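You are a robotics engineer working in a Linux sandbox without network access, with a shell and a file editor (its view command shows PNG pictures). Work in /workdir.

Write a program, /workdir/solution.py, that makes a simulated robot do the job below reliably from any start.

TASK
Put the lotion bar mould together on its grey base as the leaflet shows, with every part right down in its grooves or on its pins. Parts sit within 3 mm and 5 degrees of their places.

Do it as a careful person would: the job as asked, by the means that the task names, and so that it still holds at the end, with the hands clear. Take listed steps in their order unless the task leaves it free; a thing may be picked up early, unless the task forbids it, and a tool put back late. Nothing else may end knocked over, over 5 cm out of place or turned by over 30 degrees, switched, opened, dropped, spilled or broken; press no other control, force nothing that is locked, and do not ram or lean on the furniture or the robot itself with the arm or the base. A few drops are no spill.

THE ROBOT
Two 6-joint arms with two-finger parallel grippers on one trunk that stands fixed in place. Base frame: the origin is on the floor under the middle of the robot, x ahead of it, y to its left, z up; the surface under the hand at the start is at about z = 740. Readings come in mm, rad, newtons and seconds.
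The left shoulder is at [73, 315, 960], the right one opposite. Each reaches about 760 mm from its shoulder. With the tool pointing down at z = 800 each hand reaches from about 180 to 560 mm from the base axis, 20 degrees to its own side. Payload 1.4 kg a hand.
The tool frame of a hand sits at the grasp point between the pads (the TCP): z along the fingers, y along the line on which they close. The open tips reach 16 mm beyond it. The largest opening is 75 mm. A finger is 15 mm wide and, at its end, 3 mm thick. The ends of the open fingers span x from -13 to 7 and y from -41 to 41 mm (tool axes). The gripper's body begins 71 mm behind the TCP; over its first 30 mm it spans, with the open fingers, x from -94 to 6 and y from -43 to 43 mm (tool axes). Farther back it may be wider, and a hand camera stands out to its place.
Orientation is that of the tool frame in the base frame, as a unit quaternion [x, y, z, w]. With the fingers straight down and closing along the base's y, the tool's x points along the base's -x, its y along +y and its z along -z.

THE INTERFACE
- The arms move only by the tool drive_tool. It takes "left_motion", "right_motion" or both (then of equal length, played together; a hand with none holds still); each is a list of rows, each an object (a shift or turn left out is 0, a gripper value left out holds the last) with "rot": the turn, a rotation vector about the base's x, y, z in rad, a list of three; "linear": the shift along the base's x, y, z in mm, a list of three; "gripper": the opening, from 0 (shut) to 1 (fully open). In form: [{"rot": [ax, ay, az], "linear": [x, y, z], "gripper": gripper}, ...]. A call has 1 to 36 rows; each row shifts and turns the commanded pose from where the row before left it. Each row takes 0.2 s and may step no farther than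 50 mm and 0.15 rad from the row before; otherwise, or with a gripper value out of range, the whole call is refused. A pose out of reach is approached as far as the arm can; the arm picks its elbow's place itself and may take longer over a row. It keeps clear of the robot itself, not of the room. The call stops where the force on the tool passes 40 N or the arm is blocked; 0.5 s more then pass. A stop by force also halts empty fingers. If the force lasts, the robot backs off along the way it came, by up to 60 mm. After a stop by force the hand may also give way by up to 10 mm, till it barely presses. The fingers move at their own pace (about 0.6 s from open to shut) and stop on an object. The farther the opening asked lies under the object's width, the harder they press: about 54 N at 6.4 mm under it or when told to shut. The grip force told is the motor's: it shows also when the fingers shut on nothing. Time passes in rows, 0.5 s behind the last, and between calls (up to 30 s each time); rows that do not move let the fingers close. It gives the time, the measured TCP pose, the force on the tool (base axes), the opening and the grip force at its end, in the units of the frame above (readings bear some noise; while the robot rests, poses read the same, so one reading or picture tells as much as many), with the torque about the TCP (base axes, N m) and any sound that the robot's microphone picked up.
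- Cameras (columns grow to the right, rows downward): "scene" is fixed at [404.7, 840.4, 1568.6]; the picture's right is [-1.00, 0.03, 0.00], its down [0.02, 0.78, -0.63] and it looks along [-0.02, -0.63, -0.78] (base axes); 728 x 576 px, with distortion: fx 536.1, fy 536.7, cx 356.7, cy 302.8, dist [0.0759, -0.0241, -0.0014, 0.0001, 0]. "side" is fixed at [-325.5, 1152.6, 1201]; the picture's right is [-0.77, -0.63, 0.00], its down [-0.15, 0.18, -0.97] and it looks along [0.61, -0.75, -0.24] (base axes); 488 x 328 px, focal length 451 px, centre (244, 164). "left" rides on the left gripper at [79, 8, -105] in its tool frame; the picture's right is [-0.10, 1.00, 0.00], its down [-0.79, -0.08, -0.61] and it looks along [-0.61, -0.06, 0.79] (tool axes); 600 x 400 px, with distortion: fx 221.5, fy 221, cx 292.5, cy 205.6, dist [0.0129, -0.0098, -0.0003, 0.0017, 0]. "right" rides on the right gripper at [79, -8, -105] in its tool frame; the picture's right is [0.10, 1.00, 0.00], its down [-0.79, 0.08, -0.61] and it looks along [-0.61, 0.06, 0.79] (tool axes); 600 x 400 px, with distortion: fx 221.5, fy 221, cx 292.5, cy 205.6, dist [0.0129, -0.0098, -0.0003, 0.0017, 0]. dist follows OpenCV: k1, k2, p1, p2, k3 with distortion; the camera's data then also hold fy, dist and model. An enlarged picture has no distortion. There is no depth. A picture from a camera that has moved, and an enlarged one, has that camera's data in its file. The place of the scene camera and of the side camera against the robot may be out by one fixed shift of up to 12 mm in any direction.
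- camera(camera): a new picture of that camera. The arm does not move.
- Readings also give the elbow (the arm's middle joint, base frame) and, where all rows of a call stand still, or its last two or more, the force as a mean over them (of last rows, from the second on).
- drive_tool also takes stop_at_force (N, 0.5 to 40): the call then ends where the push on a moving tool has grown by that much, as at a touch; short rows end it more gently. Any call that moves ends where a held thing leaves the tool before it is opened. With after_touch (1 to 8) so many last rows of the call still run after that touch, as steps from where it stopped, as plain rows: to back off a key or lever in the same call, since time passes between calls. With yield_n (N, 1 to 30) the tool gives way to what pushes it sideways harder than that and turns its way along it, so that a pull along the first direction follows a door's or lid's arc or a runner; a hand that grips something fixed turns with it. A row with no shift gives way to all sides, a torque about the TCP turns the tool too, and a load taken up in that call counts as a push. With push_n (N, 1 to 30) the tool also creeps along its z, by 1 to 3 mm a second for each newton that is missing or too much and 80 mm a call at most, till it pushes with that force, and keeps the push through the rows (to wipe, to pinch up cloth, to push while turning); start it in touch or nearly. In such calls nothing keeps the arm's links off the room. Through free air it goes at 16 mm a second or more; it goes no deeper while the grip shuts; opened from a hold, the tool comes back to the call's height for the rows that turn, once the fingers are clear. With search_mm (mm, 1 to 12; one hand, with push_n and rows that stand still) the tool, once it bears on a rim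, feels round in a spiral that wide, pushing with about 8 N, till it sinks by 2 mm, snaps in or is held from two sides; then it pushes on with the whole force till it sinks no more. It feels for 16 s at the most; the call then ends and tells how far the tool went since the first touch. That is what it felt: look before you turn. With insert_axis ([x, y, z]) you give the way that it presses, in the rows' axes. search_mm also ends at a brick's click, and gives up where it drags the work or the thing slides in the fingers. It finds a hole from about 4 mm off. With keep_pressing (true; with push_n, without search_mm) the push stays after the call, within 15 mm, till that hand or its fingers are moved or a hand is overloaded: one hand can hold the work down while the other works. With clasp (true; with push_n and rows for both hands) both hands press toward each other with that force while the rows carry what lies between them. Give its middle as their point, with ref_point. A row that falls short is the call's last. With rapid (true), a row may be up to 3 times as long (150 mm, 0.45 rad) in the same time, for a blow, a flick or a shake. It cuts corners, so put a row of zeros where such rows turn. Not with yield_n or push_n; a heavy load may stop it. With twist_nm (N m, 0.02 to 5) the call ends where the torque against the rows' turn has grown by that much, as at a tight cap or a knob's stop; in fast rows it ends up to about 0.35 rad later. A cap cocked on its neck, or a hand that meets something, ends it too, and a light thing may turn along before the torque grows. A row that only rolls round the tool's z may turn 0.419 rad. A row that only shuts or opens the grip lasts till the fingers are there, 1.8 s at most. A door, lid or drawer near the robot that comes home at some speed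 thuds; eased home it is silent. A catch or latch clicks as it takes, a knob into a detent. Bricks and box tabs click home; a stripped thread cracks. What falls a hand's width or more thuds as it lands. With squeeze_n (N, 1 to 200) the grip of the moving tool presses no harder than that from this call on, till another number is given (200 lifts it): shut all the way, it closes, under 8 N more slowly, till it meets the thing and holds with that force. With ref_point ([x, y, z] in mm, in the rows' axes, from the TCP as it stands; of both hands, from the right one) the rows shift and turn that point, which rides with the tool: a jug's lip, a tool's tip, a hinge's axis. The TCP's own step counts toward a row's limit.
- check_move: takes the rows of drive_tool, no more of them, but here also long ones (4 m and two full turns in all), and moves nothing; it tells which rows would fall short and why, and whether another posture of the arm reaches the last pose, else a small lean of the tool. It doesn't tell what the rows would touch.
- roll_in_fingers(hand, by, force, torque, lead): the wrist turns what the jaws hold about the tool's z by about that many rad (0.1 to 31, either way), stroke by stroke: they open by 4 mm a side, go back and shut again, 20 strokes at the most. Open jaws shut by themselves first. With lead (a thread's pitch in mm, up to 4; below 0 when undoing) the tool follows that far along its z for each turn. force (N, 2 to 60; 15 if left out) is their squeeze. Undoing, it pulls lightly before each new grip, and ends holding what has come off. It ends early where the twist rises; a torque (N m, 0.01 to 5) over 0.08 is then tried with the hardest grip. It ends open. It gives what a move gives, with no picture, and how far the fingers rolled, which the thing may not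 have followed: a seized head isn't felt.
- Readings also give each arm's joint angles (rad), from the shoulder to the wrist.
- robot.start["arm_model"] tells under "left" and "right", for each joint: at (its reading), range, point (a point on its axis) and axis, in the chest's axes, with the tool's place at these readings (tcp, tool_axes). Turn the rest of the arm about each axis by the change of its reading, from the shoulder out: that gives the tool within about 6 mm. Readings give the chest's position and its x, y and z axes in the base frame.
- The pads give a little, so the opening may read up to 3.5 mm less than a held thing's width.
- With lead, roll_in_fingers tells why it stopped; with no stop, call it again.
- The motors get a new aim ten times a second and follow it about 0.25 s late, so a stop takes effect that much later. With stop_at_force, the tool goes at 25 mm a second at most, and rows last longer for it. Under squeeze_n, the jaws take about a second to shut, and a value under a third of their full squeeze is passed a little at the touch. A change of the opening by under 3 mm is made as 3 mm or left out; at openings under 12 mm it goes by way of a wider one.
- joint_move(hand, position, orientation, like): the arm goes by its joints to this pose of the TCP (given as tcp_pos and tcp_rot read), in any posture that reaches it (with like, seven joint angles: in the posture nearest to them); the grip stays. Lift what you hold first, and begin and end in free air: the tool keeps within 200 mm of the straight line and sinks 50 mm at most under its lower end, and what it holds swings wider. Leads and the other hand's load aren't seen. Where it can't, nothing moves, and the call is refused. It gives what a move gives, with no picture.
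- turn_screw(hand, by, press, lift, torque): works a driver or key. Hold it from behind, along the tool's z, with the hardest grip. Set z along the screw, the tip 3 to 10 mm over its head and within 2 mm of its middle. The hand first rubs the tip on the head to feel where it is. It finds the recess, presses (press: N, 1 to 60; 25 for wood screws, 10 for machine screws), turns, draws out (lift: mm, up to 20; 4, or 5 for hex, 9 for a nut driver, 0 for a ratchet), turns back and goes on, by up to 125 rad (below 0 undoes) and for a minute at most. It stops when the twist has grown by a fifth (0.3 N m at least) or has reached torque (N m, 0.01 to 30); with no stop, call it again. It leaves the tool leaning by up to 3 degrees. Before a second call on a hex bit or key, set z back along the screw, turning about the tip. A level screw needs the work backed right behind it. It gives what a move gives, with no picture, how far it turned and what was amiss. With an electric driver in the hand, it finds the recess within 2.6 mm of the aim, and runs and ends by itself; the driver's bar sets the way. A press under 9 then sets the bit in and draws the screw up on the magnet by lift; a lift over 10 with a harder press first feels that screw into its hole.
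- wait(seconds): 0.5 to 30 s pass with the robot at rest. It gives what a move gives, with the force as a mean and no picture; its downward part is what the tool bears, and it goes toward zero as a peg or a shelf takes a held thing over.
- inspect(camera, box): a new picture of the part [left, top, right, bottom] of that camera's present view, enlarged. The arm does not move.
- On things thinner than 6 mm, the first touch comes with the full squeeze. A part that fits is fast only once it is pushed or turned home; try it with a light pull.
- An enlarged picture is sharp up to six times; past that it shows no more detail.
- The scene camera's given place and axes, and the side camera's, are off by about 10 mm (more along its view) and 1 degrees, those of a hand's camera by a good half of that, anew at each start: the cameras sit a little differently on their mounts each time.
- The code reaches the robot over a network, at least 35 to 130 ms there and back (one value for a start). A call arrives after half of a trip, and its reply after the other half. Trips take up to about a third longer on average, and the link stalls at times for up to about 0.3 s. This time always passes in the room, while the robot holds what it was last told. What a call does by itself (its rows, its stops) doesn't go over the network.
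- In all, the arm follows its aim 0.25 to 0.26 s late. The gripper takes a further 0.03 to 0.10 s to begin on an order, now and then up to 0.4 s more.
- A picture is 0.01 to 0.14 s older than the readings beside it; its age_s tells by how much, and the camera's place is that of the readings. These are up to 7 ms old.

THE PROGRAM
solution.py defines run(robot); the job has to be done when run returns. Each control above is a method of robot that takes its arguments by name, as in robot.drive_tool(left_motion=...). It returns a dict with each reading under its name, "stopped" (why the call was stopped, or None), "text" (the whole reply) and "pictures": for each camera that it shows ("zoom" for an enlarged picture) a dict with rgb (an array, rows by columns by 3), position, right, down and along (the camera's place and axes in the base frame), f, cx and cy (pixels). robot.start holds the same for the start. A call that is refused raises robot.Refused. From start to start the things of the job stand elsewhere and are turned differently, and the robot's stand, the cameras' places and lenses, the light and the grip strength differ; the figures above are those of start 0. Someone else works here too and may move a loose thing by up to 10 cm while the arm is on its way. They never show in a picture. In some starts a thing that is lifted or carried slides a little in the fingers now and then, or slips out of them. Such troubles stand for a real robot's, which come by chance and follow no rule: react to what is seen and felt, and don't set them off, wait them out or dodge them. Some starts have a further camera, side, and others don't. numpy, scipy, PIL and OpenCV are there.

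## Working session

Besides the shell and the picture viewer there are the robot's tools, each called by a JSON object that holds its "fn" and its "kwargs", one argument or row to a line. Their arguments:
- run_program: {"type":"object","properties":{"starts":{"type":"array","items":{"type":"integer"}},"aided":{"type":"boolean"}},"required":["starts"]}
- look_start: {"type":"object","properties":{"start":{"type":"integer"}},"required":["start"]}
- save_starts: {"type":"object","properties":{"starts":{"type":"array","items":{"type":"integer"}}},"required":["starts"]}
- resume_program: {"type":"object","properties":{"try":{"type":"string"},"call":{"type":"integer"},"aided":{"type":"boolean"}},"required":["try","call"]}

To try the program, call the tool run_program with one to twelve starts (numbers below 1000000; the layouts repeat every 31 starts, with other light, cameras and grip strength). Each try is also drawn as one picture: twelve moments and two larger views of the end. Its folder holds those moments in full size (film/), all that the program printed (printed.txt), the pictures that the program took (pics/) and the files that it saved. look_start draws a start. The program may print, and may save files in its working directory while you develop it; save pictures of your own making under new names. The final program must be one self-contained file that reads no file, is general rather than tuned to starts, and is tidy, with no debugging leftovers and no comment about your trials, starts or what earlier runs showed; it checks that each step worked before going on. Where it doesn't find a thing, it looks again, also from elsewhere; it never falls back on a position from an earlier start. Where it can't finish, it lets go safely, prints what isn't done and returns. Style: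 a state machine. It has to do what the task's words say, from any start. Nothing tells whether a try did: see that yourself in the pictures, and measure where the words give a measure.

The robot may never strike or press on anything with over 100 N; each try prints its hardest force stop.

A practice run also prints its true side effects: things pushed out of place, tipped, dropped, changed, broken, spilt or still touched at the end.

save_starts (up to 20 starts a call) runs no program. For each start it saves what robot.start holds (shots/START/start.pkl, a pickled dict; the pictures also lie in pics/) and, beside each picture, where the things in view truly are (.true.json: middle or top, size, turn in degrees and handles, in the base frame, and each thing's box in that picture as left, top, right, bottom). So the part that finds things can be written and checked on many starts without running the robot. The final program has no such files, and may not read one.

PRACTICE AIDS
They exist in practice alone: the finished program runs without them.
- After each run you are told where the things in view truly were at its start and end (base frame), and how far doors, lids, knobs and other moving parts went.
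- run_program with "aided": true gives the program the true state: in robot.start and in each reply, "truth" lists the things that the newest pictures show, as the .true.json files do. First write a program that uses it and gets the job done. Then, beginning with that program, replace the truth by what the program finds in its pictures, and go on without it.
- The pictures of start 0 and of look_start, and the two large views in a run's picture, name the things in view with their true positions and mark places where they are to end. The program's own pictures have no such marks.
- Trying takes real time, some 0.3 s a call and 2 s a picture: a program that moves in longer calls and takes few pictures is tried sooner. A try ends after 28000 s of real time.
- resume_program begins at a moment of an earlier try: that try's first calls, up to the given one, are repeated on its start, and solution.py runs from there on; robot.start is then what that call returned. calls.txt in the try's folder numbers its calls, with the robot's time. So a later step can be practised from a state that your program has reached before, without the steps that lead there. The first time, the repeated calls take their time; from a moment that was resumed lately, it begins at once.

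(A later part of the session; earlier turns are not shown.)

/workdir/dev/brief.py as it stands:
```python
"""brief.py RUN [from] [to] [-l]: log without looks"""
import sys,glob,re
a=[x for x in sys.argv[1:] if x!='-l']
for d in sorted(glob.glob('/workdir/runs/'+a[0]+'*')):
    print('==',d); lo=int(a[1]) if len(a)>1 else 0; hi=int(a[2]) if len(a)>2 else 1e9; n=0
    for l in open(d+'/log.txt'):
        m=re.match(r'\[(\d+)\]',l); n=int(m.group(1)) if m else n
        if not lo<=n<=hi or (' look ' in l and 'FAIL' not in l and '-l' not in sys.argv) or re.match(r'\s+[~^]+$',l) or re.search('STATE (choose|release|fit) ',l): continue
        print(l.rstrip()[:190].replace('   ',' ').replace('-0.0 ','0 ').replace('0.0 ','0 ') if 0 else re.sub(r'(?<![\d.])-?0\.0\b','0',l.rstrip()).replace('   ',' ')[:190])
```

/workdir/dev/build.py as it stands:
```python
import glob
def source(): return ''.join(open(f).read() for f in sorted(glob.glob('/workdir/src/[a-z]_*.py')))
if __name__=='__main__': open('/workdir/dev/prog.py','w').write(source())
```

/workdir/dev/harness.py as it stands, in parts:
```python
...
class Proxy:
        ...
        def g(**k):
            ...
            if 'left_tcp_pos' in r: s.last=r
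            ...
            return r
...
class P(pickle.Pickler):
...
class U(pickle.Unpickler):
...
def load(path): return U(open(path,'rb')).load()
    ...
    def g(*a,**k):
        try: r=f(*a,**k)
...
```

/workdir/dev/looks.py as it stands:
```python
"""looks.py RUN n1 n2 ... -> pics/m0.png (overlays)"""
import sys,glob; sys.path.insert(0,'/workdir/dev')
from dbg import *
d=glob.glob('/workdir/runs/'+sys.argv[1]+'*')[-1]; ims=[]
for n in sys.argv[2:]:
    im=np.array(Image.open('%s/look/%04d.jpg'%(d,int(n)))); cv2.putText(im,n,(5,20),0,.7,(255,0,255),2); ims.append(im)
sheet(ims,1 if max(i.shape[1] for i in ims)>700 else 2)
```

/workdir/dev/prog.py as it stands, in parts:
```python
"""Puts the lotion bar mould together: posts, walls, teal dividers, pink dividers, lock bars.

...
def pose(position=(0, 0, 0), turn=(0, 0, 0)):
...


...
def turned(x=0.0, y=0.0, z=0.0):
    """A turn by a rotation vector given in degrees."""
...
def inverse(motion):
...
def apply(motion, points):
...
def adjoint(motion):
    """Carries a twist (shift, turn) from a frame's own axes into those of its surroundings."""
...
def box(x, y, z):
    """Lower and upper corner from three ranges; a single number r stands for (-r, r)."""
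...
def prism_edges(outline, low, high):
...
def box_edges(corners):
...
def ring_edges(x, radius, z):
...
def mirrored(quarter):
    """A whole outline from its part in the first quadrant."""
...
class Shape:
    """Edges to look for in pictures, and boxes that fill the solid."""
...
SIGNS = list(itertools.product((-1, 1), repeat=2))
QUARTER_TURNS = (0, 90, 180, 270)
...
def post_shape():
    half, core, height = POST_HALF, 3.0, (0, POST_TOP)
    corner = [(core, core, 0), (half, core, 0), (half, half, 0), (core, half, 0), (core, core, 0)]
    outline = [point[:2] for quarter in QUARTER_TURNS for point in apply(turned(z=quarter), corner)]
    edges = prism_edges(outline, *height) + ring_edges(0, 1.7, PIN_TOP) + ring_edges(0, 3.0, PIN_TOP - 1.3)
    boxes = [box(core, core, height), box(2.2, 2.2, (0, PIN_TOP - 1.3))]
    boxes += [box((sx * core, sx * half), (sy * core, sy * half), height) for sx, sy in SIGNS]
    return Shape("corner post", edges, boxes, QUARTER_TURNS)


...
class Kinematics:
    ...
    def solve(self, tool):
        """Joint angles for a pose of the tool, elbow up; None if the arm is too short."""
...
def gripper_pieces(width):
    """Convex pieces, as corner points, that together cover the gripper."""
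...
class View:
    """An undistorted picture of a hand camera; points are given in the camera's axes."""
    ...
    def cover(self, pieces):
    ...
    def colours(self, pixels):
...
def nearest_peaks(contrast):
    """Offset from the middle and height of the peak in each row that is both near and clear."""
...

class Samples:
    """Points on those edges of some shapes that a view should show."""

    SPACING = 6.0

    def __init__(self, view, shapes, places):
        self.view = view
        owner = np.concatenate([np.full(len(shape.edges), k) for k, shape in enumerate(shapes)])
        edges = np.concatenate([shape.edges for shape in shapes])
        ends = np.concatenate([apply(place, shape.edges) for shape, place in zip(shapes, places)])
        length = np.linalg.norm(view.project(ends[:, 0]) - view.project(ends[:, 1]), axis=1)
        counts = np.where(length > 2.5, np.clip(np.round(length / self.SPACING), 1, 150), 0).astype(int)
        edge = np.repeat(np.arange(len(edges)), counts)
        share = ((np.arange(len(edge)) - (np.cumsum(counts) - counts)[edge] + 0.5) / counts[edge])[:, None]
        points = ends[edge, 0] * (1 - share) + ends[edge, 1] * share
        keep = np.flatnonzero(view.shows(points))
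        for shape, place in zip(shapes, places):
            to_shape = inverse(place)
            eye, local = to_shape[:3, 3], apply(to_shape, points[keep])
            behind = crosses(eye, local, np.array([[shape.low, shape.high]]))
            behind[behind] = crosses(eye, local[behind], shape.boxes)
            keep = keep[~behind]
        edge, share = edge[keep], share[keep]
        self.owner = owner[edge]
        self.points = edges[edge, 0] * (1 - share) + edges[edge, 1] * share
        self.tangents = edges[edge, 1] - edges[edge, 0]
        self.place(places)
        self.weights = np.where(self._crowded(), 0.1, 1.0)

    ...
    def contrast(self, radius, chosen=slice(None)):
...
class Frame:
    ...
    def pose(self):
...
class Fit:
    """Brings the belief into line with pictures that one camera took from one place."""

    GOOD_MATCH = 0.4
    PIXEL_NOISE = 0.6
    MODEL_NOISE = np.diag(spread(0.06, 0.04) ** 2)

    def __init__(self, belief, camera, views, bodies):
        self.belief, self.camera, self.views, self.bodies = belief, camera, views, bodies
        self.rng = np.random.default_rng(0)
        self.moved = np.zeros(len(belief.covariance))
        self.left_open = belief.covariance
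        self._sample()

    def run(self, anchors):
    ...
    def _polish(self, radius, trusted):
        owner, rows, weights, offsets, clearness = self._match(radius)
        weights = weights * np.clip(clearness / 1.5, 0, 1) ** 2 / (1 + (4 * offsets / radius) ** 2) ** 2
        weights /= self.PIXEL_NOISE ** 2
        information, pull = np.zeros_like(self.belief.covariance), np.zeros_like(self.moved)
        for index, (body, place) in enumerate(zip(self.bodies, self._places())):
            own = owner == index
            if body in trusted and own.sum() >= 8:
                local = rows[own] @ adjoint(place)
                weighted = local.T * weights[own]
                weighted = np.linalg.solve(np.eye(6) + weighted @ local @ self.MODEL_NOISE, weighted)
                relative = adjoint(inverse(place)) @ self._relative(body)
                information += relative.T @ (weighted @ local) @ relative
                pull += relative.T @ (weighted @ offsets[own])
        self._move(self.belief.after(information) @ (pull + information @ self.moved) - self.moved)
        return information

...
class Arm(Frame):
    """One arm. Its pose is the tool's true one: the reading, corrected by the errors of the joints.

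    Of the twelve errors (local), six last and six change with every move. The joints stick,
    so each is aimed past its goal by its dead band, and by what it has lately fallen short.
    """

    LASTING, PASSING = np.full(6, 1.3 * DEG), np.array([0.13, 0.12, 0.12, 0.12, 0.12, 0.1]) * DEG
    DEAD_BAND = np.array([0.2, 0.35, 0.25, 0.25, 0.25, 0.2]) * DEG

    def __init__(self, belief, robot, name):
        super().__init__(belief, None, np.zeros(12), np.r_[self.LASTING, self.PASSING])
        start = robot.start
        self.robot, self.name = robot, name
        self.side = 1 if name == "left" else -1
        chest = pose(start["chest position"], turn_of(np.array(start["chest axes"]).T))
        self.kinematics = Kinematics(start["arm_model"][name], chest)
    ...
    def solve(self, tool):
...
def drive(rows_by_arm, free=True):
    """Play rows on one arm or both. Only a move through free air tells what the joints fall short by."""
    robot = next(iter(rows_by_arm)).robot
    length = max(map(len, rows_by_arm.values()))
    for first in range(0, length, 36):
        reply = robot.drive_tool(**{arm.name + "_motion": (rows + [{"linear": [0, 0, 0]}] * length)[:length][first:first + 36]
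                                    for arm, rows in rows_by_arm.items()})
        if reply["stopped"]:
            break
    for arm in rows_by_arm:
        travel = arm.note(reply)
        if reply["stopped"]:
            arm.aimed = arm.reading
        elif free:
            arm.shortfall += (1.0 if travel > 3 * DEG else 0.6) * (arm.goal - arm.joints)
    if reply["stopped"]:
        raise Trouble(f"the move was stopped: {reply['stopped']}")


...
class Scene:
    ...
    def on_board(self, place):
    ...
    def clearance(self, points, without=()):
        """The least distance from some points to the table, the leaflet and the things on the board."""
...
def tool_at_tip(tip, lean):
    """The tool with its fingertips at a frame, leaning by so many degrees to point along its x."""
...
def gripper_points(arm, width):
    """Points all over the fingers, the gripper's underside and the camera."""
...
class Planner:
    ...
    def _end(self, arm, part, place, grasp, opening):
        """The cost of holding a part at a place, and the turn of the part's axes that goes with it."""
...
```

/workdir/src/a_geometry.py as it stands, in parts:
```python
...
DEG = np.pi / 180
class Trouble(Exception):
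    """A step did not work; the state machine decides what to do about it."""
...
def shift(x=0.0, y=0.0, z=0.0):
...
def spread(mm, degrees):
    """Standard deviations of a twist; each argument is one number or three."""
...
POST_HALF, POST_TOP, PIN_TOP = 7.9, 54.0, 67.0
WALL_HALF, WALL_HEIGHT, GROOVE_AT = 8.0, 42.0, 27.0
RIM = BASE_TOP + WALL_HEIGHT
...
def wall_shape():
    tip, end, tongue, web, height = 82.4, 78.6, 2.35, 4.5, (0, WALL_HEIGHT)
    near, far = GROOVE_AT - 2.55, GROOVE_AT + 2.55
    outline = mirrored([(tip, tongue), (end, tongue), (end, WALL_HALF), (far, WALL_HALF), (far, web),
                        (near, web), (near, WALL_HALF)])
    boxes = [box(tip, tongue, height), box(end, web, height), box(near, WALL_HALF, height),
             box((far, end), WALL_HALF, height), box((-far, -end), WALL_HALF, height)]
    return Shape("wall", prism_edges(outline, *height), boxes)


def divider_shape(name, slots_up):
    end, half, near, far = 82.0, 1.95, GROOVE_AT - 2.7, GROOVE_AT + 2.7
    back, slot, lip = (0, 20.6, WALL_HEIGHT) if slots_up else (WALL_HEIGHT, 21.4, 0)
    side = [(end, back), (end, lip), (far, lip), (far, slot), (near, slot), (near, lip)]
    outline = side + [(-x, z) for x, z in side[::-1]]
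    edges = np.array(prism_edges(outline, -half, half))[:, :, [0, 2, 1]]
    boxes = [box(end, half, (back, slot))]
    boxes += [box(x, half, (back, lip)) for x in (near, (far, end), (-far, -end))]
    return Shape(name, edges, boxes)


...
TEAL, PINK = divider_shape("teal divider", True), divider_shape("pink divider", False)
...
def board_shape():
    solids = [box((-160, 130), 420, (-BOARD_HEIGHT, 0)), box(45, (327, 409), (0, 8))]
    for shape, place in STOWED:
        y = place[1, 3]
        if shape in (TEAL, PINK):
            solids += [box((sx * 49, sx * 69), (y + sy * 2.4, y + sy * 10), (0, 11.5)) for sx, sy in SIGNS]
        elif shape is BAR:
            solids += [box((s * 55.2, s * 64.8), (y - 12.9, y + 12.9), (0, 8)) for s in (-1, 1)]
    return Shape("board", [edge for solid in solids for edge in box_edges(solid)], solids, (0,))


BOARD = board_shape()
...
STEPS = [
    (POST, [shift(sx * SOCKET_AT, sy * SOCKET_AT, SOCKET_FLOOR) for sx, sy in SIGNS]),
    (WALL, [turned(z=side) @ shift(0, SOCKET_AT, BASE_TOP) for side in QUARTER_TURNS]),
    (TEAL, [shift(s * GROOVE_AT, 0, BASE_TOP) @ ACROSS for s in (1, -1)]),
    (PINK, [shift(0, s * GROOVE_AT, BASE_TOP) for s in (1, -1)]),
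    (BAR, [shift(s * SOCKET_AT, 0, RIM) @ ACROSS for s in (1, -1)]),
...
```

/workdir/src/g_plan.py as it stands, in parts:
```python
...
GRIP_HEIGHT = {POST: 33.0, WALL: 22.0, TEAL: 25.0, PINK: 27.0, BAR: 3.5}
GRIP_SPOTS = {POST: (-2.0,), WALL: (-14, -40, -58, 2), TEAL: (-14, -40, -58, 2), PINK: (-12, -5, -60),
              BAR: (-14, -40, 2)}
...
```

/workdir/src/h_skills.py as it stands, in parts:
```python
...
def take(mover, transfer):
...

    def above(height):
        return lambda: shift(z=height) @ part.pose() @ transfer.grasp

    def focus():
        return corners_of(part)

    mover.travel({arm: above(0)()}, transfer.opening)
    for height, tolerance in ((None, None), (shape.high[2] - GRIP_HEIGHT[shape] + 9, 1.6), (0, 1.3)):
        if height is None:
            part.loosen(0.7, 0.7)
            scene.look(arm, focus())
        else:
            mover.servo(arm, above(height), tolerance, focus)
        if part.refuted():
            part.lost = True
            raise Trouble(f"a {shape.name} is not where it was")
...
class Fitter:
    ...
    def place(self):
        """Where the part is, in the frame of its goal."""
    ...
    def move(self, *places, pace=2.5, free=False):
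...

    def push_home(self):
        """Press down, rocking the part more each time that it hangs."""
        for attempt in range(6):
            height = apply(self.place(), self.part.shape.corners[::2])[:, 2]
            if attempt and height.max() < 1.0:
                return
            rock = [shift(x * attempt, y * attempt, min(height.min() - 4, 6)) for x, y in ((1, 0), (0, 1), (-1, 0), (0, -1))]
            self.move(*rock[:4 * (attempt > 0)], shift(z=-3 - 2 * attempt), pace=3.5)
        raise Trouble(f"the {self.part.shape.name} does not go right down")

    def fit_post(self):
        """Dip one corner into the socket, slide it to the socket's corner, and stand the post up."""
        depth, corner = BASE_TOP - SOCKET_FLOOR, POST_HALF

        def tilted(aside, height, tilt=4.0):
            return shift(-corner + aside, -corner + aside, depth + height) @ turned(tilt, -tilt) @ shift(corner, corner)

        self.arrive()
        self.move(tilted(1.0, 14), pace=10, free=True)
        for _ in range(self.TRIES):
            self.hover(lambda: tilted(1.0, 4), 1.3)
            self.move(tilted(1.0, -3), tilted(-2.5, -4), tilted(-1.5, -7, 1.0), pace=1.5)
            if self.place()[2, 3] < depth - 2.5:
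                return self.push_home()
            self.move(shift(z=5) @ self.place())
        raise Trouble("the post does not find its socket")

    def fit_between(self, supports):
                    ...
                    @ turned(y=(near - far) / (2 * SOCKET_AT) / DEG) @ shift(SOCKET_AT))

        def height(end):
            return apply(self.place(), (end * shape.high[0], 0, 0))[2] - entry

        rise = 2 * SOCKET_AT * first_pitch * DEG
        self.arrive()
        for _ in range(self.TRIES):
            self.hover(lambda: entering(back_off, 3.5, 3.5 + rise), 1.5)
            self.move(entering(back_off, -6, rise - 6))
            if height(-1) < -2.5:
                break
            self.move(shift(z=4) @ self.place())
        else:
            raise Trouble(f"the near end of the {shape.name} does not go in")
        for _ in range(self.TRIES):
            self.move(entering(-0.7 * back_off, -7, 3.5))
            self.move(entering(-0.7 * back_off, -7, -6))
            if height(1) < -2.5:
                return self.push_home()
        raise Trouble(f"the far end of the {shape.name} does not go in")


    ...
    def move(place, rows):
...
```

```bash
cd /workdir/dev; python3 - <<'E'
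import json
seen={}
for c in ['scene','left','right']:
    for t in json.load(open(f'../shots/4/pics/000_{c}.true.json'))['things']: seen[t['name']]=t
for t in seen.values(): print({k:v for k,v in t.items() if k in('name','size','centre')})
E
cat > ba.py <<'E'
import harness as H, glob, sys, inspect as I
from dbg import *
import prog
from prog import *
src=I.getsource(prog.Samples).replace("self.owner = owner[edge]","self.owner = owner[edge]; self.edge=edge; self.share=share").replace('class Samples','class Sam'); exec(src)
P0=dict(bh=102,bt=20,sa=87,sh=8.5,sf=8, ph=7.9,pc=3,pt=54,pp=67,pr1=1.7,pr2=3,pz2=65.7, wt=82.4,we=78.6,wg=2.35,ww=4.5,wh=8,wz=42,ga=27,gh=2.55,
 de=82,dh=1.95,dg=2.7,ds=20.6,dz=42,dp=21.4, ll=98,lw=9,lz=10,lr=4.6,la=87, x0=-160,x1=130,yh=420,zb=9,hx=45,hy0=327,hy1=409,hz=8,kx0=49,kx1=69,ky0=2.4,ky1=10,kz=11.5,sx0=55.2,sx1=64.8,sy=12.9,sz=8,dy0=147,dy1=48,by0=341,by1=391)
if os.path.exists('ba.pkl'): P0.update(pickle.load(open('ba.pkl','rb')))
def shapes(p):
    globals().update({'_'+k:v for k,v in p.items()}); o={}
    i,u=_sa-_sh,_sa+_sh; e=box_edges(box(_bh,_bh,(0,_bt)))
    for sx,sy in SIGNS: e+=box_edges(box((sx*i,sx*u),(sy*i,sy*u),(_sf,_bt)))
    b=[box(_bh,_bh,(0,_sf)),box(i,_bh,(0,_bt)),box(_bh,i,(0,_bt))]
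    for s in(-1,1): b+=[box((s*u,s*_bh),_bh,(0,_bt)),box(_bh,(s*u,s*_bh),(0,_bt))]
    o['base']=Shape('base',e,b)
    c=[(_pc,_pc,0),(_ph,_pc,0),(_ph,_ph,0),(_pc,_ph,0),(_pc,_pc,0)]; ol=[q[:2] for a in QUARTER_TURNS for q in apply(turned(z=a),c)]
    o['corner post']=Shape('p',prism_edges(ol,0,_pt)+ring_edges(0,_pr1,_pp)+ring_edges(0,_pr2,_pz2),[box(_pc,_pc,(0,_pt)),box(2.2,2.2,(0,_pz2))]+[box((sx*_pc,sx*_ph),(sy*_pc,sy*_ph),(0,_pt)) for sx,sy in SIGNS])
    n,f,h=_ga-_gh,_ga+_gh,(0,_wz); ol=mirrored([(_wt,_wg),(_we,_wg),(_we,_wh),(f,_wh),(f,_ww),(n,_ww),(n,_wh)])
    o['wall']=Shape('w',prism_edges(ol,*h),[box(_wt,_wg,h),box(_we,_ww,h),box(n,_wh,h),box((f,_we),_wh,h),box((-f,-_we),_wh,h)])
    for nm,(back,slot,lip) in (('teal divider',(0,_ds,_dz)),('pink divider',(_dz,_dp,0))):
        n,f=_ga-_dg,_ga+_dg; side=[(_de,back),(_de,lip),(f,lip),(f,slot),(n,slot),(n,lip)]; ol=side+[(-x,z) for x,z in side[::-1]]
        o[nm]=Shape(nm,np.array(prism_edges(ol,-_dh,_dh))[:,:,[0,2,1]],[box(_de,_dh,(back,slot))]+[box(x,_dh,(back,lip)) for x in(n,(f,_de),(-f,-_de))])
    s=box(_ll,_lw,(0,_lz)); o['lock bar']=Shape('l',box_edges(s)+ring_edges(_la,_lr,_lz)+ring_edges(-_la,_lr,_lz),[s])
    so=[box((_x0,_x1),_yh,(-_zb,0)),box(_hx,(_hy0,_hy1),(0,_hz))]
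    for i in range(4): y=-_dy0-_dy1*i; so+=[box((sx*_kx0,sx*_kx1),(y+sy*_ky0,y+sy*_ky1),(0,_kz)) for sx,sy in SIGNS]
    for y in(-_by0,-_by1): so+=[box((s*_sx0,s*_sx1),(y-_sy,y+_sy),(0,_sz)) for s in(-1,1)]
    o['board']=Shape('b',[e for s in so for e in box_edges(s)],so); return o
files=[f for a in sys.argv[1:] for f in sorted(glob.glob('../runs/%s*/look/*.pkl'%a))]
L=[]; keys={}; poses=[]
def var(k,T):
    if k not in keys: keys[k]=len(poses); poses.append(T.copy())
    return keys[k]
for f in files[::2]:
    d=H.load(f); S,a=d['scene'],d['arm']; run=f.split('/')[2].split('_')[1]; cam=a.camera.pose(); seated=sum(p.seat is not None for p in S.parts); held=a.held
    low=held is not None and S.on_board(held.pose())[2,3]<80
    E=[]
    for i,b in enumerate([S.base,S.board]+S.parts):
        if b.lost or (isinstance(b.parent,Arm) and b.parent is not a): continue
        if b is S.board: E.append((b.shape.name,var((run,'board'),b.pose()),False,b.match))
        elif b.parent is a: E.append((b.shape.name,var((run,i,'h'),inverse(cam)@b.pose()),True,b.match))
        else: E.append((b.shape.name,var((run,i,(seated,f if low else 0) if b.parent is S.base else (round(b.local[0,3]/20),seated) if b is S.base else 'st'),b.pose()),False,b.match))
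    L.append(dict(cam=var(f,cam),E=E,pics=d['pics'],cover=[apply(inverse(a.camera.local),p) for p in gripper_pieces(a.width)],arm=a.name))
names=list(P0); NP=len(names); N=6*len(poses)+NP+9; X=np.zeros(9); p=dict(P0)
tight=dict(sa=.001,bt=.3,wz=.3,dz=.3,pp=.3)
for it in range(5):
    sh=shapes(p); D={n:np.stack([(shapes({**p,k:p[k]+.01})[n].edges-sh[n].edges)/.01 for k in names],-1) for n in sh} if it==0 else D
    A=np.zeros((N,N)); g=np.zeros(N); R=[]
    for l in L:
        C=poses[l['cam']]; pl=[poses[k] if h else inverse(C)@poses[k] for _,k,h,_ in l['E']]; ci=4*(l['arm']=='right')
        for pic in l['pics']:
            v=View(dict(pic,rgb=cv2.imdecode(pic['rgb'],1))); f0=v.focal; v.focal*=1+X[ci]; v.centre=v.centre+X[ci+1:ci+3]*f0; v.cover(l['cover']); s=Sam(v,[sh[e[0]] for e in l['E']],pl)
            if len(s.pixels)<10: continue
            r=4 if it<2 else 3; c=s.contrast(8); off,h=nearest_peaks(c[:,8-r:9+r]); cl=h/np.minimum(1.5+2.5*np.median(c,1),11)
            q=s.pixels+off[:,None]*s.normals; lum=v.colours(np.stack([q-2*s.normals,q+2*s.normals],1)).mean(2); pol=(lum[:,1]-lum[:,0])/(lum.sum(1)+10)
            u=(s.pixels-v.centre)/v.focal; un=(u*s.normals).sum(1); rad=un*(u**2).sum(1)*f0
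            off=off-X[8]*pol-X[ci+3]*rad; w=s.weights*np.clip(cl/1.5,0,1)**2/(1+(off/(1.2 if it<2 else .7))**2)**2; R.append((w@off**2,w.sum(),len(w)))
            base=np.cumsum([0]+[len(sh[e[0]].edges) for e in l['E']])
            for j,(n,k,hd,m) in enumerate(l['E']):
                o=s.owner==j
                if o.sum()<8: continue
                loc=s.rows[o]@adjoint(pl[j]); dd=D[n][s.edge[o]-base[j]]; dp=dd[:,0]*(1-s.share[o])[...,None]+dd[:,1]*s.share[o][...,None]
                J=np.c_[loc,-s.rows[o]*(not hd),np.einsum('ni,nik->nk',loc[:,:3],dp),un[o]*f0,s.normals[o]*f0,rad[o],pol[o]]
                ix=np.r_[6*k+np.arange(6),6*l['cam']+np.arange(6),N-9-NP+np.arange(NP),N-9+ci+np.arange(4),N-1]
                A[np.ix_(ix,ix)]+=J.T*w[o]@J; g[ix]+=J.T*w[o]@off[o]
    pr=np.r_[np.tile([.3,.3,.3,300,300,300],len(poses)),[1/tight.get(k,1)**2 for k in names],np.full(8,1e3 if os.environ.get('INTR') else 1e14),1 if not os.environ.get('NOPOL') else 1e12]
    g[N-9-NP:N-9]-=pr[N-9-NP:N-9]*np.array([p[k]-P0[k] for k in names]); st=np.linalg.solve(A+np.diag(pr),g)
    for k in range(len(poses)): poses[k]=poses[k]@pose(st[6*k:6*k+3],st[6*k+3:6*k+6])
    for k,x in zip(names,st[N-9-NP:]): p[k]+=x
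    X+=st[-9:]; R=np.sum(R,0); print(it,'rms %.3f w %.3f'%((R[0]/R[1])**.5,R[1]/R[2]),(X*np.r_[[1e3]*8,1]).round(2),flush=True)
print(' '.join('%s %.2f'%(k,v) for k,v in p.items())); pickle.dump(p,open('ba_out.pkl','wb'))
B=poses[[v for k,v in keys.items() if k[1]=='board'][0]]
for k,v in keys.items():
    if k[-1]=='st': print(k[1],(inverse(B)@poses[v])[:3,3].round(1),end=' ')
print()
for n in (4,8,10):
    kb=[v for k,v in keys.items() if k[1]==0 and k[2][1]==n]
    if kb: print(n,'base',(inverse(B)@poses[kb[0]])[:3,3].round(1),[(k[1],(inverse(poses[kb[0]])@poses[v])[:3,3].round(1).tolist()) for k,v in keys.items() if k[-1]==(n,0) and k[1]!=0])
E
time INTR=1 python3 ba.py 015 016
```

```text
{'name': 'corner post', 'centre': [530.0, 424.0, 782.0], 'size': [16.0, 16.0, 67.0]}
{'name': 'mould wall', 'centre': [502.0, 227.0, 770.0], 'size': [165.0, 16.0, 42.0]}
{'name': 'teal divider', 'centre': [502.0, -163.0, 770.0], 'size': [164.0, 4.0, 42.0]}
{'name': 'pink divider', 'centre': [502.0, -211.0, 770.0], 'size': [164.0, 4.0, 42.0]}
{'name': 'lock bar', 'centre': [502.0, -311.0, 762.0], 'size': [196.0, 18.0, 10.0]}
0 rms 0.557 w 0.313 [ 0.58  0.73 -0.61 -0.8  -1.47  0.28  1.74 -0.29 -0.1 ]
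1 rms 0.468 w 0.378 [ 1.55  1.12  0.02 -0.88 -1.53  0.76  2.28 -0.26 -0.17]
2 rms 0.272 w 0.357 [ 1.81  0.58 -0.57 -0.58 -0.74  1.1   2.12 -0.27 -0.21]
3 rms 0.259 w 0.376 [ 1.94  0.   -0.99 -0.4  -0.12  1.41  2.03 -0.23 -0.24]
4 rms 0.251 w 0.390 [ 2.03 -0.53 -1.22 -0.27  0.32  1.68  1.92 -0.21 -0.26]
bh 101.92 bt 19.74 sa 87.00 sh 8.61 sf 8.00 ph 7.89 pc 3.06 pt 54.04 pp 67.12 pr1 1.78 pr2 3.13 pz2 65.79 wt 82.24 we 78.35 wg 2.27 ww 4.38 wh 7.87 wz 41.54 ga 27.01 gh 2.65 de 81.89 dh 1.80 dg 2.70 ds 21.13 dz 42.80 dp 21.16 ll 97.66 lw 9.98 lz 10.13 lr 4.47 la 87.30 x0 -158.66 x1 128.21 yh 419.33 zb 4.55 hx 45.35 hy0 326.30 hy1 409.45 hz 8.64 kx0 49.22 kx1 68.73 ky0 2.22 ky1 9.70 kz 12.07 sx0 55.32 sx1 64.47 sy 13.36 sz 8.07 dy0 146.39 dy1 47.56 by0 340.49 by1 391.05
2 [-29.  344.    0.7] 3 [ 27.5 344.3   0.1] 4 [-28.4 391.9   0.6] 5 [ 27.2 391.9   0.3] 6 [ -0.1 147.2   0.2] 7 [ -0.2 196.2   0.3] 8 [ -0.3 245.2   0.4] 9 [ -0.2 294.1   0.5] 10 [  -0.4 -146.1    0.1] 11 [  -0.5 -193.6   -0.1] 12 [  -0.5 -241.5    0.2] 13 [  -0.5 -289.2   -0.5] 14 [   0.4 -339.9    6.9] 15 [   1.2 -390.8    6.6] 
4 base [-115.9    0.2   -0.4] [(2, [86.7, -87.3, 7.3]), (3, [-88.5, 87.4, 8.4]), (4, [-89.1, -89.3, 6.8]), (5, [86.2, 87.8, 7.9]), (6, [87.0, 2.7, 21.6])]
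8 base [-115.5    1.8   -5.1] [(2, [85.9, -87.8, 8.7]), (3, [-88.6, 85.9, 13.0]), (4, [-86.6, -88.8, 11.5]), (5, [86.2, 86.9, 9.7]), (6, [86.2, 0.2, 22.4]), (7, [-0.3, 87.5, 24.2]), (8, [-88.0, -0.2, 24.6]), (9, [-0.3, -88.6, 22.6]), (10, [27.1, -4.5, 23.3])]
10 base [-116.8    1.5   -2.4] [(2, [87.5, -87.3, 7.9]), (3, [-86.7, 87.1, 7.7]), (4, [-87.0, -88.2, 7.7]), (5, [87.9, 87.2, 8.1]), (6, [87.7, 0.9, 20.4]), (7, [1.5, 87.9, 20.3]), (8, [-87.4, 1.0, 19.2]), (9, [1.0, -87.5, 20.4]), (10, [28.5, 0.5, 19.6]), (12, [-25.9, 0.0, 19.4])]
real	0m17.749s
user	0m16.986s
sys	0m0.739s
```

```bash
cd /workdir; python3 - <<'E'
p='src/a_geometry.py'; s=open(p).read()
s=s.replace("box(45, (327, 409), (0, 8))","box(45.3, (326.5, 409.5), (0, 8.6))")
s=s.replace("(y + sy * 2.4, y + sy * 10), (0, 11.5))","(y + sy * 2.3, y + sy * 9.8), (0, 12))").replace("(y - 12.9, y + 12.9)","(y - 13.2, y + 13.2)")
s=s.replace("82.4, 78.6, 2.35, 4.5,","82.3, 78.45, 2.3, 4.4,").replace("GROOVE_AT - 2.55, GROOVE_AT + 2.55","GROOVE_AT - 2.6, GROOVE_AT + 2.6")
s=s.replace("WALL_HALF, WALL_HEIGHT, GROOVE_AT = 8.0,","WALL_HALF, WALL_HEIGHT, GROOVE_AT = 7.9,").replace("82.0, 1.95, GROOVE_AT","82.0, 1.9, GROOVE_AT")
s=s.replace("(0, 20.6, WALL_HEIGHT) if slots_up else (WALL_HEIGHT, 21.4, 0)","(0, 20.8, WALL_HEIGHT) if slots_up else (WALL_HEIGHT, 21.2, 0)")
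open(p,'w').write(s)
p='src/d_filter.py'; s=open(p).read()
s=s.replace("    MODEL_NOISE = np.diag(spread(0.06, 0.04) ** 2)\n","")
s=s.replace("                weighted = np.linalg.solve(np.eye(6) + weighted @ local @ self.MODEL_NOISE, weighted)","                model_noise = spread(0.4, 0.1) if body.shape is BOARD else spread(0.06, 0.04)\n                weighted = np.linalg.solve(np.eye(6) + weighted @ local * model_noise ** 2, weighted)")
open(p,'w').write(s)
p='src/e_arm.py'; s=open(p).read()
s=s.replace("np.array([0.2, 0.35, 0.25, 0.25, 0.25, 0.2])","np.array([0.13, 0.37, 0.12, 0.19, 0.19, 0.13])").replace("(1.0 if travel > 3 * DEG else 0.6)","np.clip(0.25 + travel, 0, 0.75)")
open(p,'w').write(s)
E
python3 dev/build.py; cd dev; cat > t8.py <<'E'
import harness as H
from dbg import *
from prog import *
A=H.load('../runs/016_start4/ck/0512_choose.pkl'); S=A.scene; P=A.planner; arm=A.arms[1]; P.known={}
part=[p for p in S.parts if p.shape is PINK][0]
for seat in STEPS[3][1]:
  for spot in (-12,-5,0,4):
    print(spot,end=': ')
    for lean in (5,12,18,24,29):
        g=tool_at_tip(shift(spot,0,27),lean); goal=S.base.pose()@seat
        print('%d: %.0f+%.0f gap %.1f |'%(lean,P._end(arm,part,part.pose(),g,18)[0],P._end(arm,part,goal,g,13)[0],S.clearance(apply(goal@g,gripper_points(arm,13)),[part])),end=' ')
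    print()
E
python3 t8.py
```

```text
-12: 5: 13+inf gap 5.6 | 12: 1+inf gap 3.7 | 18: 0+31 gap 2.1 | 24: 0+inf gap 0.5 | 29: 0+inf gap 0.0 | 
-5: 5: 20+inf gap 9.7 | 12: 2+inf gap 10.3 | 18: 0+21 gap 8.2 | 24: 0+7 gap 6.2 | 29: 0+6 gap 4.1 | 
0: 5: 27+inf gap 5.5 | 12: 3+inf gap 8.8 | 18: 0+25 gap 11.6 | 24: 0+8 gap 10.5 | 29: 0+3 gap 8.5 | 
4: 5: inf+inf gap 2.7 | 12: 5+inf gap 5.9 | 18: 0+30 gap 8.4 | 24: 0+9 gap 10.5 | 29: 0+3 gap 11.9 | 
-12: 5: 13+13 gap 5.7 | 12: 1+7 gap 3.8 | 18: 0+14 gap 2.3 | 24: 0+inf gap 1.0 | 29: 0+inf gap 0.0 | 
-5: 5: 20+17 gap 10.0 | 12: 2+4 gap 10.6 | 18: 0+0 gap 8.5 | 24: 0+0 gap 6.5 | 29: 0+2 gap 4.7 | 
0: 5: 27+22 gap 5.7 | 12: 3+5 gap 9.0 | 18: 0+1 gap 11.9 | 24: 0+0 gap 10.9 | 29: 0+0 gap 8.8 | 
4: 5: inf+34 gap 3.1 | 12: 5+6 gap 6.3 | 18: 0+1 gap 8.5 | 24: 0+0 gap 10.6 | 29: 0+0 gap 12.3 | 
```

```bash
cd /workdir; python3 - <<'E'
p='src/g_plan.py'; s=open(p).read()
s=s.replace("PINK: (-12, -5, -60)","PINK: (-3, 3)")
open(p,'w').write(s)
p='src/h_skills.py'; s=open(p).read()
s=s.replace("(shape.high[2] - GRIP_HEIGHT[shape] + 9, 1.6), (0, 1.3))","(shape.high[2] - GRIP_HEIGHT[shape] + 9, 2.6), (0, 2.0))").replace("tries=4","tries=3")
s=s.replace("height.max() < 1.0","height.max() < 1.2 + 0.2 * attempt")
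s=s.replace("3.5 + rise), 1.5)","3.5 + rise), 2.2)").replace("tilted(1.0, 4), 1.3)","tilted(1.0, 4), 1.8)")
open(p,'w').write(s)
E
python3 dev/build.py; echo '{"resume":"/workdir/runs/016_start4/ck/0512_choose.pkl","raw":1}' > dev/cfg.json
```

```text
(no output)
```

{"fn": "resume_program", "kwargs": {
  "try": "016_start4",
  "call": 512
}}

```text
start 4: the program ran to its end; ended at 549 s after 46 calls; force stops 0; side effects: mould divider2 is still touched; picture: runs/017_start4/film.png
truly, at the start (base frame, mm): corner post middle [474.0, 472.0, 782.0], turned -90.0 degrees; corner post middle [474.0, 424.0, 782.0], turned -90.0 degrees; corner post middle [530.0, 472.0, 782.0], turned -90.0 degrees; corner post middle [530.0, 424.0, 782.0], turned -90.0 degrees; mould wall middle [502.0, 374.0, 770.0], turned 0.0 degrees; mould wall middle [502.0, 325.0, 770.0], turned 0.0 degrees; mould wall middle [502.0, 276.0, 770.0], turned 0.0 degrees; mould wall middle [502.0, 227.0, 770.0], turned 0.0 degrees; teal divider middle [502.0, -67.0, 770.0], turned 0.0 degrees; teal divider middle [502.0, -163.0, 770.0], turned 0.0 degrees; pink divider middle [502.0, -115.0, 770.0], turned 0.0 degrees; pink divider middle [502.0, -211.0, 770.0], turned 0.0 degrees; lock bar middle [502.0, -261.0, 762.0], turned 0.0 degrees; lock bar middle [502.0, -311.0, 762.0], turned 0.0 degrees
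truly, at the end (base frame, mm): corner post middle [300.0, -7.0, 790.0], turned -90.0 degrees; corner post middle [475.0, -6.0, 791.0], turned -90.0 degrees; corner post middle [474.0, 169.0, 791.0], turned -90.0 degrees; corner post middle [299.0, 167.0, 790.0], turned -90.0 degrees; mould wall middle [388.0, -7.0, 790.0], turned 0.0 degrees; mould wall middle [300.0, 81.0, 790.0], turned -90.0 degrees; mould wall middle [387.0, 168.0, 790.0], turned 0.0 degrees; mould wall middle [475.0, 82.0, 790.0], turned -90.0 degrees; teal divider middle [415.0, 80.0, 790.0], turned 90.0 degrees; teal divider middle [361.0, 81.0, 790.0], turned 90.0 degrees; pink divider middle [387.0, 109.0, 810.0], turned 0.0 degrees; pink divider middle [502.0, -211.0, 770.0], turned 0.0 degrees; lock bar middle [502.0, -261.0, 762.0], turned 0.0 degrees; lock bar middle [502.0, -311.0, 762.0], turned 0.0 degrees; mould base middle [386.0, 81.0, 759.0], turned -90.0 degrees; mould kit board middle [487.0, 80.0, 750.0], turned -90.0 degrees
EXC Trouble('the pink divider does not go right down')
calls 558 state fit seated 10 real 205 {'drive_tool': 174, 'inspect': 27}
```

```bash
cd /workdir; python3 dev/brief.py 017 | cut -c1-130
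```

```text
== /workdir/runs/017_start4
[512] STATE pick t=490 real=0 right pink divider at (0.2 -194.9 -0.4 | -0.1 -0.2 -0.1) goal (0 27.0 20.0 | 0 0 0) final True cost 
[531] move to (0.6 1.1 53.1 | 0 -5.0 -0.2) got (0.1 1.2 51.7 | 0.1 -4.7 0) hand (-7.7 0.1 39.6 | 0.1 -29.4 -0.2) F [2.1, 3.8, -0.5
[534] move to (0.7 1.0 43.6 | 0 -5.0 -0.2) got (1.0 1.3 45.1 | 0.1 -4.9 -0.1) hand (-7.6 0.1 39.3 | 0.1 -29.4 -0.2) F [-2.4, -5.1,
[537] move to (-1.6 1.0 40.2 | 0 -3.5 -0.2) got (-1.0 1.7 41.2 | -0.1 -4.0 0) hand (-7.4 0.2 39.2 | 0.1 -29.4 -0.2) F [-2.1, -4.0,
[540] move to (-1.4 1.0 35.5 | 0 -0.3 -0.2) got (-1.3 1.3 36.5 | 0.1 -0.8 -0.2) hand (-7.2 0.2 39.0 | 0 -29.4 -0.2) F [-2.5, -3.2,
[543] move to (0 0 -3.0 | 0 0 0) got (0.1 1.6 22.9 | 0.3 -0.8 -0.2) hand (-7.2 0.1 39.0 | 0.1 -29.5 -0.1) F [0.2, 1.8, 7.7]
[546] move to (0 0 -5.0 | 0 0 0) got (0.3 1.6 22.8 | 0.3 -0.8 -0.1) hand (-7.1 0.1 39.0 | 0.2 -29.6 -0.1) F [-0.3, 0.5, 11.1]
[549] move to (0 0 -7.0 | 0 0 0) got (0.3 1.6 22.8 | 0.7 -0.7 -0.1) hand (-7.1 0.1 39.0 | 0.2 -29.8 0) F [-7.3, -7.9, 9.8]
[552] move to (0 0 -9.0 | 0 0 0) got (0.3 1.6 22.7 | 1.1 -0.7 -0.1) hand (-7.1 0.1 39.1 | 0.2 -29.9 0.1) F [-8.7, -11.9, 12.2]
[555] move to (0 0 -11.0 | 0 0 0) got (0.3 1.5 22.7 | 0.8 -0.7 -0.1) hand (-7.1 0.1 39.1 | 0.3 -30.0 0.1) F [-4.5, -3.6, 11.0]
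[558] move to (0 0 -13.0 | 0 0 0) got (0.2 1.5 21.2 | 0.5 -1.7 -0.1) hand (-6.9 0.1 39.1 | 0.3 -29.9 0.1) F [-9.6, -11.5, 11.8]
[558] Traceback (most recent call last):
  File "/workdir/dev/harness.py", line 67, in run
  log('STATE',A.state,'t=%.0f real=%.0f'%(RB.last['t'],time.time()-t0),x); A.step(); k+=1
  File "/workdir/dev/prog.py", line 1457, in step
  self.state = getattr(self, self.state)()
  File "/workdir/dev/prog.py", line 1534, in fit
  fitter.fit_between(self.seated(POST if shape in (WALL, BAR) else WALL))
  File "/workdir/dev/prog.py", line 1374, in fit_between
  return self.push_home()
  File "/workdir/dev/prog.py", line 1321, in push_home
  raise Trouble(f"the {self.part.shape.name} does not go right down")
prog.Trouble: the pink divider does not go right down

[558] seated corner post (0.4 -0.4 0.3 | -0.1 0.1 0.4)
[558] seated corner post (-0.6 0.7 0.8 | 0.3 0.5 0.5)
[558] seated corner post (-0.8 -0.7 0.9 | -0.3 -0.2 0)
[558] seated corner post (0.2 0.5 0.4 | 0.2 0 0.3)
[558] seated wall (-1.0 0.5 0.5 | 0.2 0.1 0.1)
[558] seated wall (0.8 0.8 0.3 | 0.3 0 -0.4)
[558] seated wall (-1.4 -0.6 0.5 | -0.5 -0.1 -0.4)
[558] seated wall (0.1 -0.9 0.1 | -0.4 0 -0.1)
[558] seated teal divider (-0.3 -0.6 0.4 | -0.2 -0.1 -0.1)
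[558] seated teal divider (-0.2 -0.6 0.6 | -0.3 -0.2 -0.1)
```

```bash
cd /workdir; python3 - <<'E'
p='src/h_skills.py'; s=open(p).read()
i=s.index('    def push_home('); j=s.index('    def fit_post(')
s=s[:i]+'''    def height(self, end):
        """How high an end (-1 or 1) of the part's underside is over its goal."""
        return apply(self.place(), (end * self.part.shape.high[0], 0, 0))[2]

    def push_home(self):
        """Press down; where the part hangs, ease it up and swirl it round under a light push."""
        hung = 0
        for _ in range(self.TRIES + 4):
            before = self.place()[2, 3]
            if hung:
                angles = 2.4 * hung + np.arange(9) * np.pi / 3
                radii = min(2.5 + hung, 6) * np.array([0.5, 1, 1, 1, 1, 1, 1, 0.7, 0])
                heights = before + np.array([2, -1, -2, -2.5, -3, -3.5, -4, -4.5, -5])
                self.move(*map(shift, radii * np.cos(angles), radii * np.sin(angles), heights), pace=4)
            else:
                self.move(shift(z=-3), pace=3.5)
            if max(self.height(-1), self.height(1)) < min(1.4 + 0.4 * hung, 2.5):
                return
            hung = 0 if hung and self.place()[2, 3] < before - 2 else hung + 1
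        raise Trouble(f"the {self.part.shape.name} does not go right down")

'''+s[j:]
s=s.replace('''        def height(end):
            return apply(self.place(), (end * shape.high[0], 0, 0))[2] - entry

''','').replace("if height(-1) < -2.5:","if self.height(-1) < entry - 2.5:").replace("if height(1) < -2.5:","if self.height(1) < entry - 2.5:")
open(p,'w').write(s)
E
python3 dev/build.py; ls runs/017_start4/ck; echo '{"resume":"/workdir/runs/016_start4/ck/0512_choose.pkl","raw":1}' > dev/cfg.json
```

```text
0512_choose.pkl
0512_pick.pkl
0525_fit.pkl
```

{"fn": "resume_program", "kwargs": {
  "try": "016_start4",
  "call": 512
}}

```text
start 4: the program ran to its end; ended at 605 s after 110 calls; force stops 0; side effects: mould bar0 is still touched; picture: runs/018_start4/film.png
truly, at the start (base frame, mm): corner post middle [474.0, 472.0, 782.0], turned -90.0 degrees; corner post middle [474.0, 424.0, 782.0], turned -90.0 degrees; corner post middle [530.0, 472.0, 782.0], turned -90.0 degrees; corner post middle [530.0, 424.0, 782.0], turned -90.0 degrees; mould wall middle [502.0, 374.0, 770.0], turned 0.0 degrees; mould wall middle [502.0, 325.0, 770.0], turned 0.0 degrees; mould wall middle [502.0, 276.0, 770.0], turned 0.0 degrees; mould wall middle [502.0, 227.0, 770.0], turned 0.0 degrees; teal divider middle [502.0, -67.0, 770.0], turned 0.0 degrees; teal divider middle [502.0, -163.0, 770.0], turned 0.0 degrees; pink divider middle [502.0, -115.0, 770.0], turned 0.0 degrees; pink divider middle [502.0, -211.0, 770.0], turned 0.0 degrees; lock bar middle [502.0, -261.0, 762.0], turned 0.0 degrees; lock bar middle [502.0, -311.0, 762.0], turned 0.0 degrees
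truly, at the end (base frame, mm): corner post middle [299.0, -8.0, 790.0], turned -90.0 degrees; corner post middle [474.0, -6.0, 790.0], turned -90.0 degrees; corner post middle [473.0, 168.0, 790.0], turned -90.0 degrees; corner post middle [299.0, 167.0, 790.0], turned -90.0 degrees; mould wall middle [387.0, -7.0, 790.0], turned 0.0 degrees; mould wall middle [299.0, 81.0, 790.0], turned -90.0 degrees; mould wall middle [386.0, 168.0, 790.0], turned 0.0 degrees; mould wall middle [474.0, 81.0, 790.0], turned -90.0 degrees; teal divider middle [414.0, 81.0, 790.0], turned 90.0 degrees; teal divider middle [360.0, 81.0, 790.0], turned 90.0 degrees; pink divider middle [386.0, 108.0, 790.0], turned 0.0 degrees; pink divider middle [387.0, 54.0, 790.0], turned 0.0 degrees; lock bar middle [502.0, -261.0, 762.0], turned 0.0 degrees; lock bar middle [502.0, -311.0, 762.0], turned 0.0 degrees; mould base middle [386.0, 80.0, 759.0], turned -90.0 degrees; mould kit board middle [487.0, 80.0, 750.0], turned -90.0 degrees
EXC Trouble('the pictures do not match the kit')
calls 622 state pick seated 12 real 323 {'drive_tool': 262, 'inspect': 53}
```

```bash
cd /workdir; python3 dev/brief.py 018 | cut -c1-130
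```

```text
== /workdir/runs/018_start4
[512] STATE pick t=490 real=0 right pink divider at (0.2 -194.9 -0.4 | -0.1 -0.2 -0.1) goal (0 27.0 20.0 | 0 0 0) final True cost 
[531] move to (0.6 1.1 53.1 | 0 -5.0 -0.1) got (0.7 1.1 53.7 | -0.3 -4.8 -0.3) hand (-8.5 0.2 39.1 | 0 -28.8 -0.1) F [1.1, 1.6, 0]
[534] move to (0.8 1.1 43.6 | 0 -5.0 -0.1) got (0.6 1.5 44.8 | 0.1 -5.1 -0.3) hand (-8.3 0.2 38.8 | 0 -28.8 -0.1) F [0.2, -0.2, 0.
[537] move to (-1.6 1.1 40.2 | 0 -3.5 -0.1) got (-1.3 1.6 40.8 | -0.3 -4.0 -0.1) hand (-8.1 0.2 38.6 | 0 -28.8 -0.2) F [-1.6, -2.9
[540] move to (-1.4 1.1 35.5 | 0 -0.3 -0.2) got (-0.9 1.1 35.0 | -0.1 -0.7 -0.4) hand (-7.9 0.2 38.5 | 0 -28.9 -0.1) F [1.2, 2.4, 
[543] move to (0 0 -3.0 | 0 0 0) got (-0.1 1.6 23.2 | 0.1 -0.9 -0.1) hand (-7.9 0.2 38.4 | 0 -29.0 -0.1) F [-4.8, -7.7, 6.8]
[546] move to (0 0 18.2 | 0 0 0) got (-0.9 0.9 16.4 | 0.2 0 0) hand (-7.9 0.2 38.5 | 0 -29.0 -0.1) F [-2.2, -4.2, 0.2]
[549] move to (0 0 -3.0 | 0 0 0) got (-0.1 1.1 2.5 | 0.3 -0.4 0) hand (-7.9 0.2 38.5 | 0 -29.0 -0.1) F [-0.1, 0.1, 3.9]
[552] move to (0 0 -2.5 | 0 0 0) got (0 1.4 2.3 | 0.4 -0.4 -0.2) hand (-8.0 0.2 38.6 | 0 -29.0 -0.2) F [-1.2, -1.2, 3.1]
[555] move to (0 0 -2.7 | 0 0 0) got (0.1 1.2 2.0 | 0.6 -0.1 -0.2) hand (-8.0 0.2 38.6 | 0 -29.0 -0.1) F [4.1, 6.6, 0.2]
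[564] STATE pick t=546 real=187 right pink divider at (0.2 -291.5 -0.7 | 0 -0.2 0.1) goal (0 -27.0 20.0 | 0 0 0) final True cost 1
[583] move to (0.8 1.1 53.1 | 0 -5.0 -0.1) got (0.7 0.8 51.4 | -0.2 -4.5 0.3) hand (-6.3 -0.3 43.3 | 0.3 -18.8 -0.2) F [8.3, 8.5, 
[586] move to (0.8 1.1 53.1 | 0 -5.0 -0.1) got (1.3 1.7 53.1 | 0 -4.9 -0.1) hand (-6.3 -0.2 43.2 | 0.3 -18.9 -0.2) F [1.5, 2.2, -0
[589] move to (0.8 1.1 43.6 | 0 -5.0 -0.1) got (1.4 1.5 45.6 | 0 -5.1 0) hand (-6.2 -0.2 43.2 | 0.3 -19.0 -0.3) F [-1.6, -3.1, -1.
[592] move to (-1.5 1.1 40.2 | 0 -3.5 -0.1) got (-1.9 1.4 39.9 | -0.5 -3.7 0.1) hand (-6.2 -0.2 43.1 | 0.3 -19.0 -0.3) F [-8.8, -8
[595] move to (-1.4 1.1 35.5 | 0 -0.3 -0.1) got (-1.0 0.8 35.0 | 0 -0.7 -0.4) hand (-6.2 -0.2 43.1 | 0.3 -19.0 -0.3) F [-2.5, -3.4
[598] move to (0 0 -3.0 | 0 0 0) got (-0.2 0.8 1.1 | 0.2 -0.5 0.1) hand (-6.1 -0.2 42.8 | 0.2 -18.9 -0.3) F [-1.1, -0.1, 2.9]
[601] move to (0 0 -3.9 | 0 0 0) got (1.1 1.2 0.7 | 0.3 -0.4 -0.1) hand (-6.1 -0.2 42.6 | 0.2 -18.9 -0.3) F [0.5, 0.2, 1.7]
[610] STATE pick t=591 real=307 right lock bar at (1.3 -342.8 6.6 | -0.4 -0.3 0.2) goal (87.0 0 62.0 | 0 0 90.0) final True cost 1
[622] look r FAIL bd0.25/794 ct0.67/15 lr0.92/186 lr0.74/250 tip [  73.6 -344.1 13.5] w16.8
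[622] Traceback (most recent call last):
  File "/workdir/dev/harness.py", line 67, in run
  log('STATE',A.state,'t=%.0f real=%.0f'%(RB.last['t'],time.time()-t0),x); A.step(); k+=1
  File "/workdir/dev/prog.py", line 1465, in step
  self.state = getattr(self, self.state)()
  File "/workdir/dev/prog.py", line 1530, in pick
  take(self.mover, self.plan.transfer)
  File "/workdir/dev/prog.py", line 1247, in take
  scene.look(arm, focus())
  File "/workdir/dev/harness.py", line 35, in g
  try: r=f(*a,**k)
  File "/workdir/dev/prog.py", line 967, in look
  raise Trouble("the pictures do not match the kit")
prog.Trouble: the pictures do not match the kit

[622] seated corner post (0.5 -0.5 0.3 | -0.1 0.2 0.4)
[622] seated corner post (-0.4 0.6 0.9 | 0 0.2 0.2)
[622] seated corner post (-0.8 -0.5 1.0 | -0.3 0.1 0.1)
[622] seated corner post (0.2 0.6 0.4 | 0.2 0 0.3)
[622] seated wall (-1.0 0.6 0.6 | 0.3 0.1 0.2)
[622] seated wall (0.8 0.9 0.4 | 0.3 0 -0.3)
[622] seated wall (-1.0 -0.7 0.7 | -0.4 -0.1 -0.3)
[622] seated wall (0.4 -1.0 0.4 | -0.2 -0.1 0.1)
[622] seated teal divider (0.1 -0.9 0.5 | -0.2 0 0)
[622] seated pink divider (1.1 1.3 0.2 | 0 -0.1 -0.2)
[622] seated teal divider (-0.2 -0.7 0.5 | -0.2 -0.1 -0.1)
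[622] seated pink divider (1.0 0.4 1.0 | -0.4 -0.1 -0.1)
```

```bash
cd /workdir; python3 dev/brief.py 018 512 530 -l | cut -c1-170;  python3 dev/brief.py 018 610 622 -l | head -7| cut -c1-170; python3 dev/looks.py 018 540 616 622
```

```text
== /workdir/runs/018_start4
[512] STATE pick t=490 real=0 right pink divider at (0.2 -194.9 -0.4 | -0.1 -0.2 -0.1) goal (0 27.0 20.0 | 0 0 0) final True cost 6 grasp (-9.2 0 41.9 | 0 -29.0 0) open 1
[515] look r  be0.53/103 bd0.61/551 ct0.75/76 wl0.96/98 wl0.28/89 tr1.00/12 pr0.92/137 pr0.96/192 lr0.92/175 lr0.96/140 tip [ 108.8 -193.9  104.7] w18.0
[518] look r  be0.66/118 bd0.54/845 ct0.68/123 wl0.96/48 wl0.61/115 pr0.84/193 pr0.98/170 lr0.87/191 lr0.73/147 tip [ 112.3 -196.5 52.1] w18.0
[521] look r  be0.72/116 bd0.46/819 ct0.70/98 wl0.99/27 wl0.48/71 pr0.82/202 pr0.92/175 lr0.80/99 lr0.91/141 tip [ 111.3 -197.3 26.5] w18.0
[524] look r  be0.68/113 bd0.47/814 ct0.72/89 wl0.98/26 wl0.62/68 pr0.77/128 pr0.92/177 lr0.81/105 lr0.93/142 tip [ 111.4 -197.3 26.5] w3.2
[528] look r  bd0.60/501 ct0.59/19 ct0.80/23 wl0.94/146 wl0.92/269 wl0.96/194 tr0.66/120 pr0.95/146 tr0.81/271 pr0.89/10 lr0.95/26 tip [ -1. 25.3 122.7] w3.2
== /workdir/runs/018_start4
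[610] look r  bd0.66/544 ct0.73/27 ct0.71/19 ct0.95/36 ct0.30/22 wl0.62/74 wl0.75/233 wl0.92/198 wl0.97/314 tr0.45/163 pr0.94/216 tr0.29/317 pr0.97/187 lr0.63/57 lr0.94/3
[610] STATE pick t=591 real=307 right lock bar at (1.3 -342.8 6.6 | -0.4 -0.3 0.2) goal (87.0 0 62.0 | 0 0 90.0) final True cost 14 grasp (-46.2 0 18.4 | 0 -29.0 0) open 
[613] look r  be0.31/51 bd0.34/912 ct0.57/40 wl1.00/16 lr0.96/205 lr0.79/210 tip [  72.9 -341.8  104.5] w32.3
[616] look r  be0.88/11 bd0.22/797 ct0.65/26 lr0.93/296 lr0.75/230 tip [  72.4 -345.4 27.9] w32.3
[619] look r  bd0.24/752 ct0.69/16 lr0.86/294 lr0.73/204 tip [  73.4 -344.4 13.6] w32.3
[622] look r FAIL bd0.25/794 ct0.67/15 lr0.92/186 lr0.74/250 tip [  73.6 -344.1 13.5] w16.8
```

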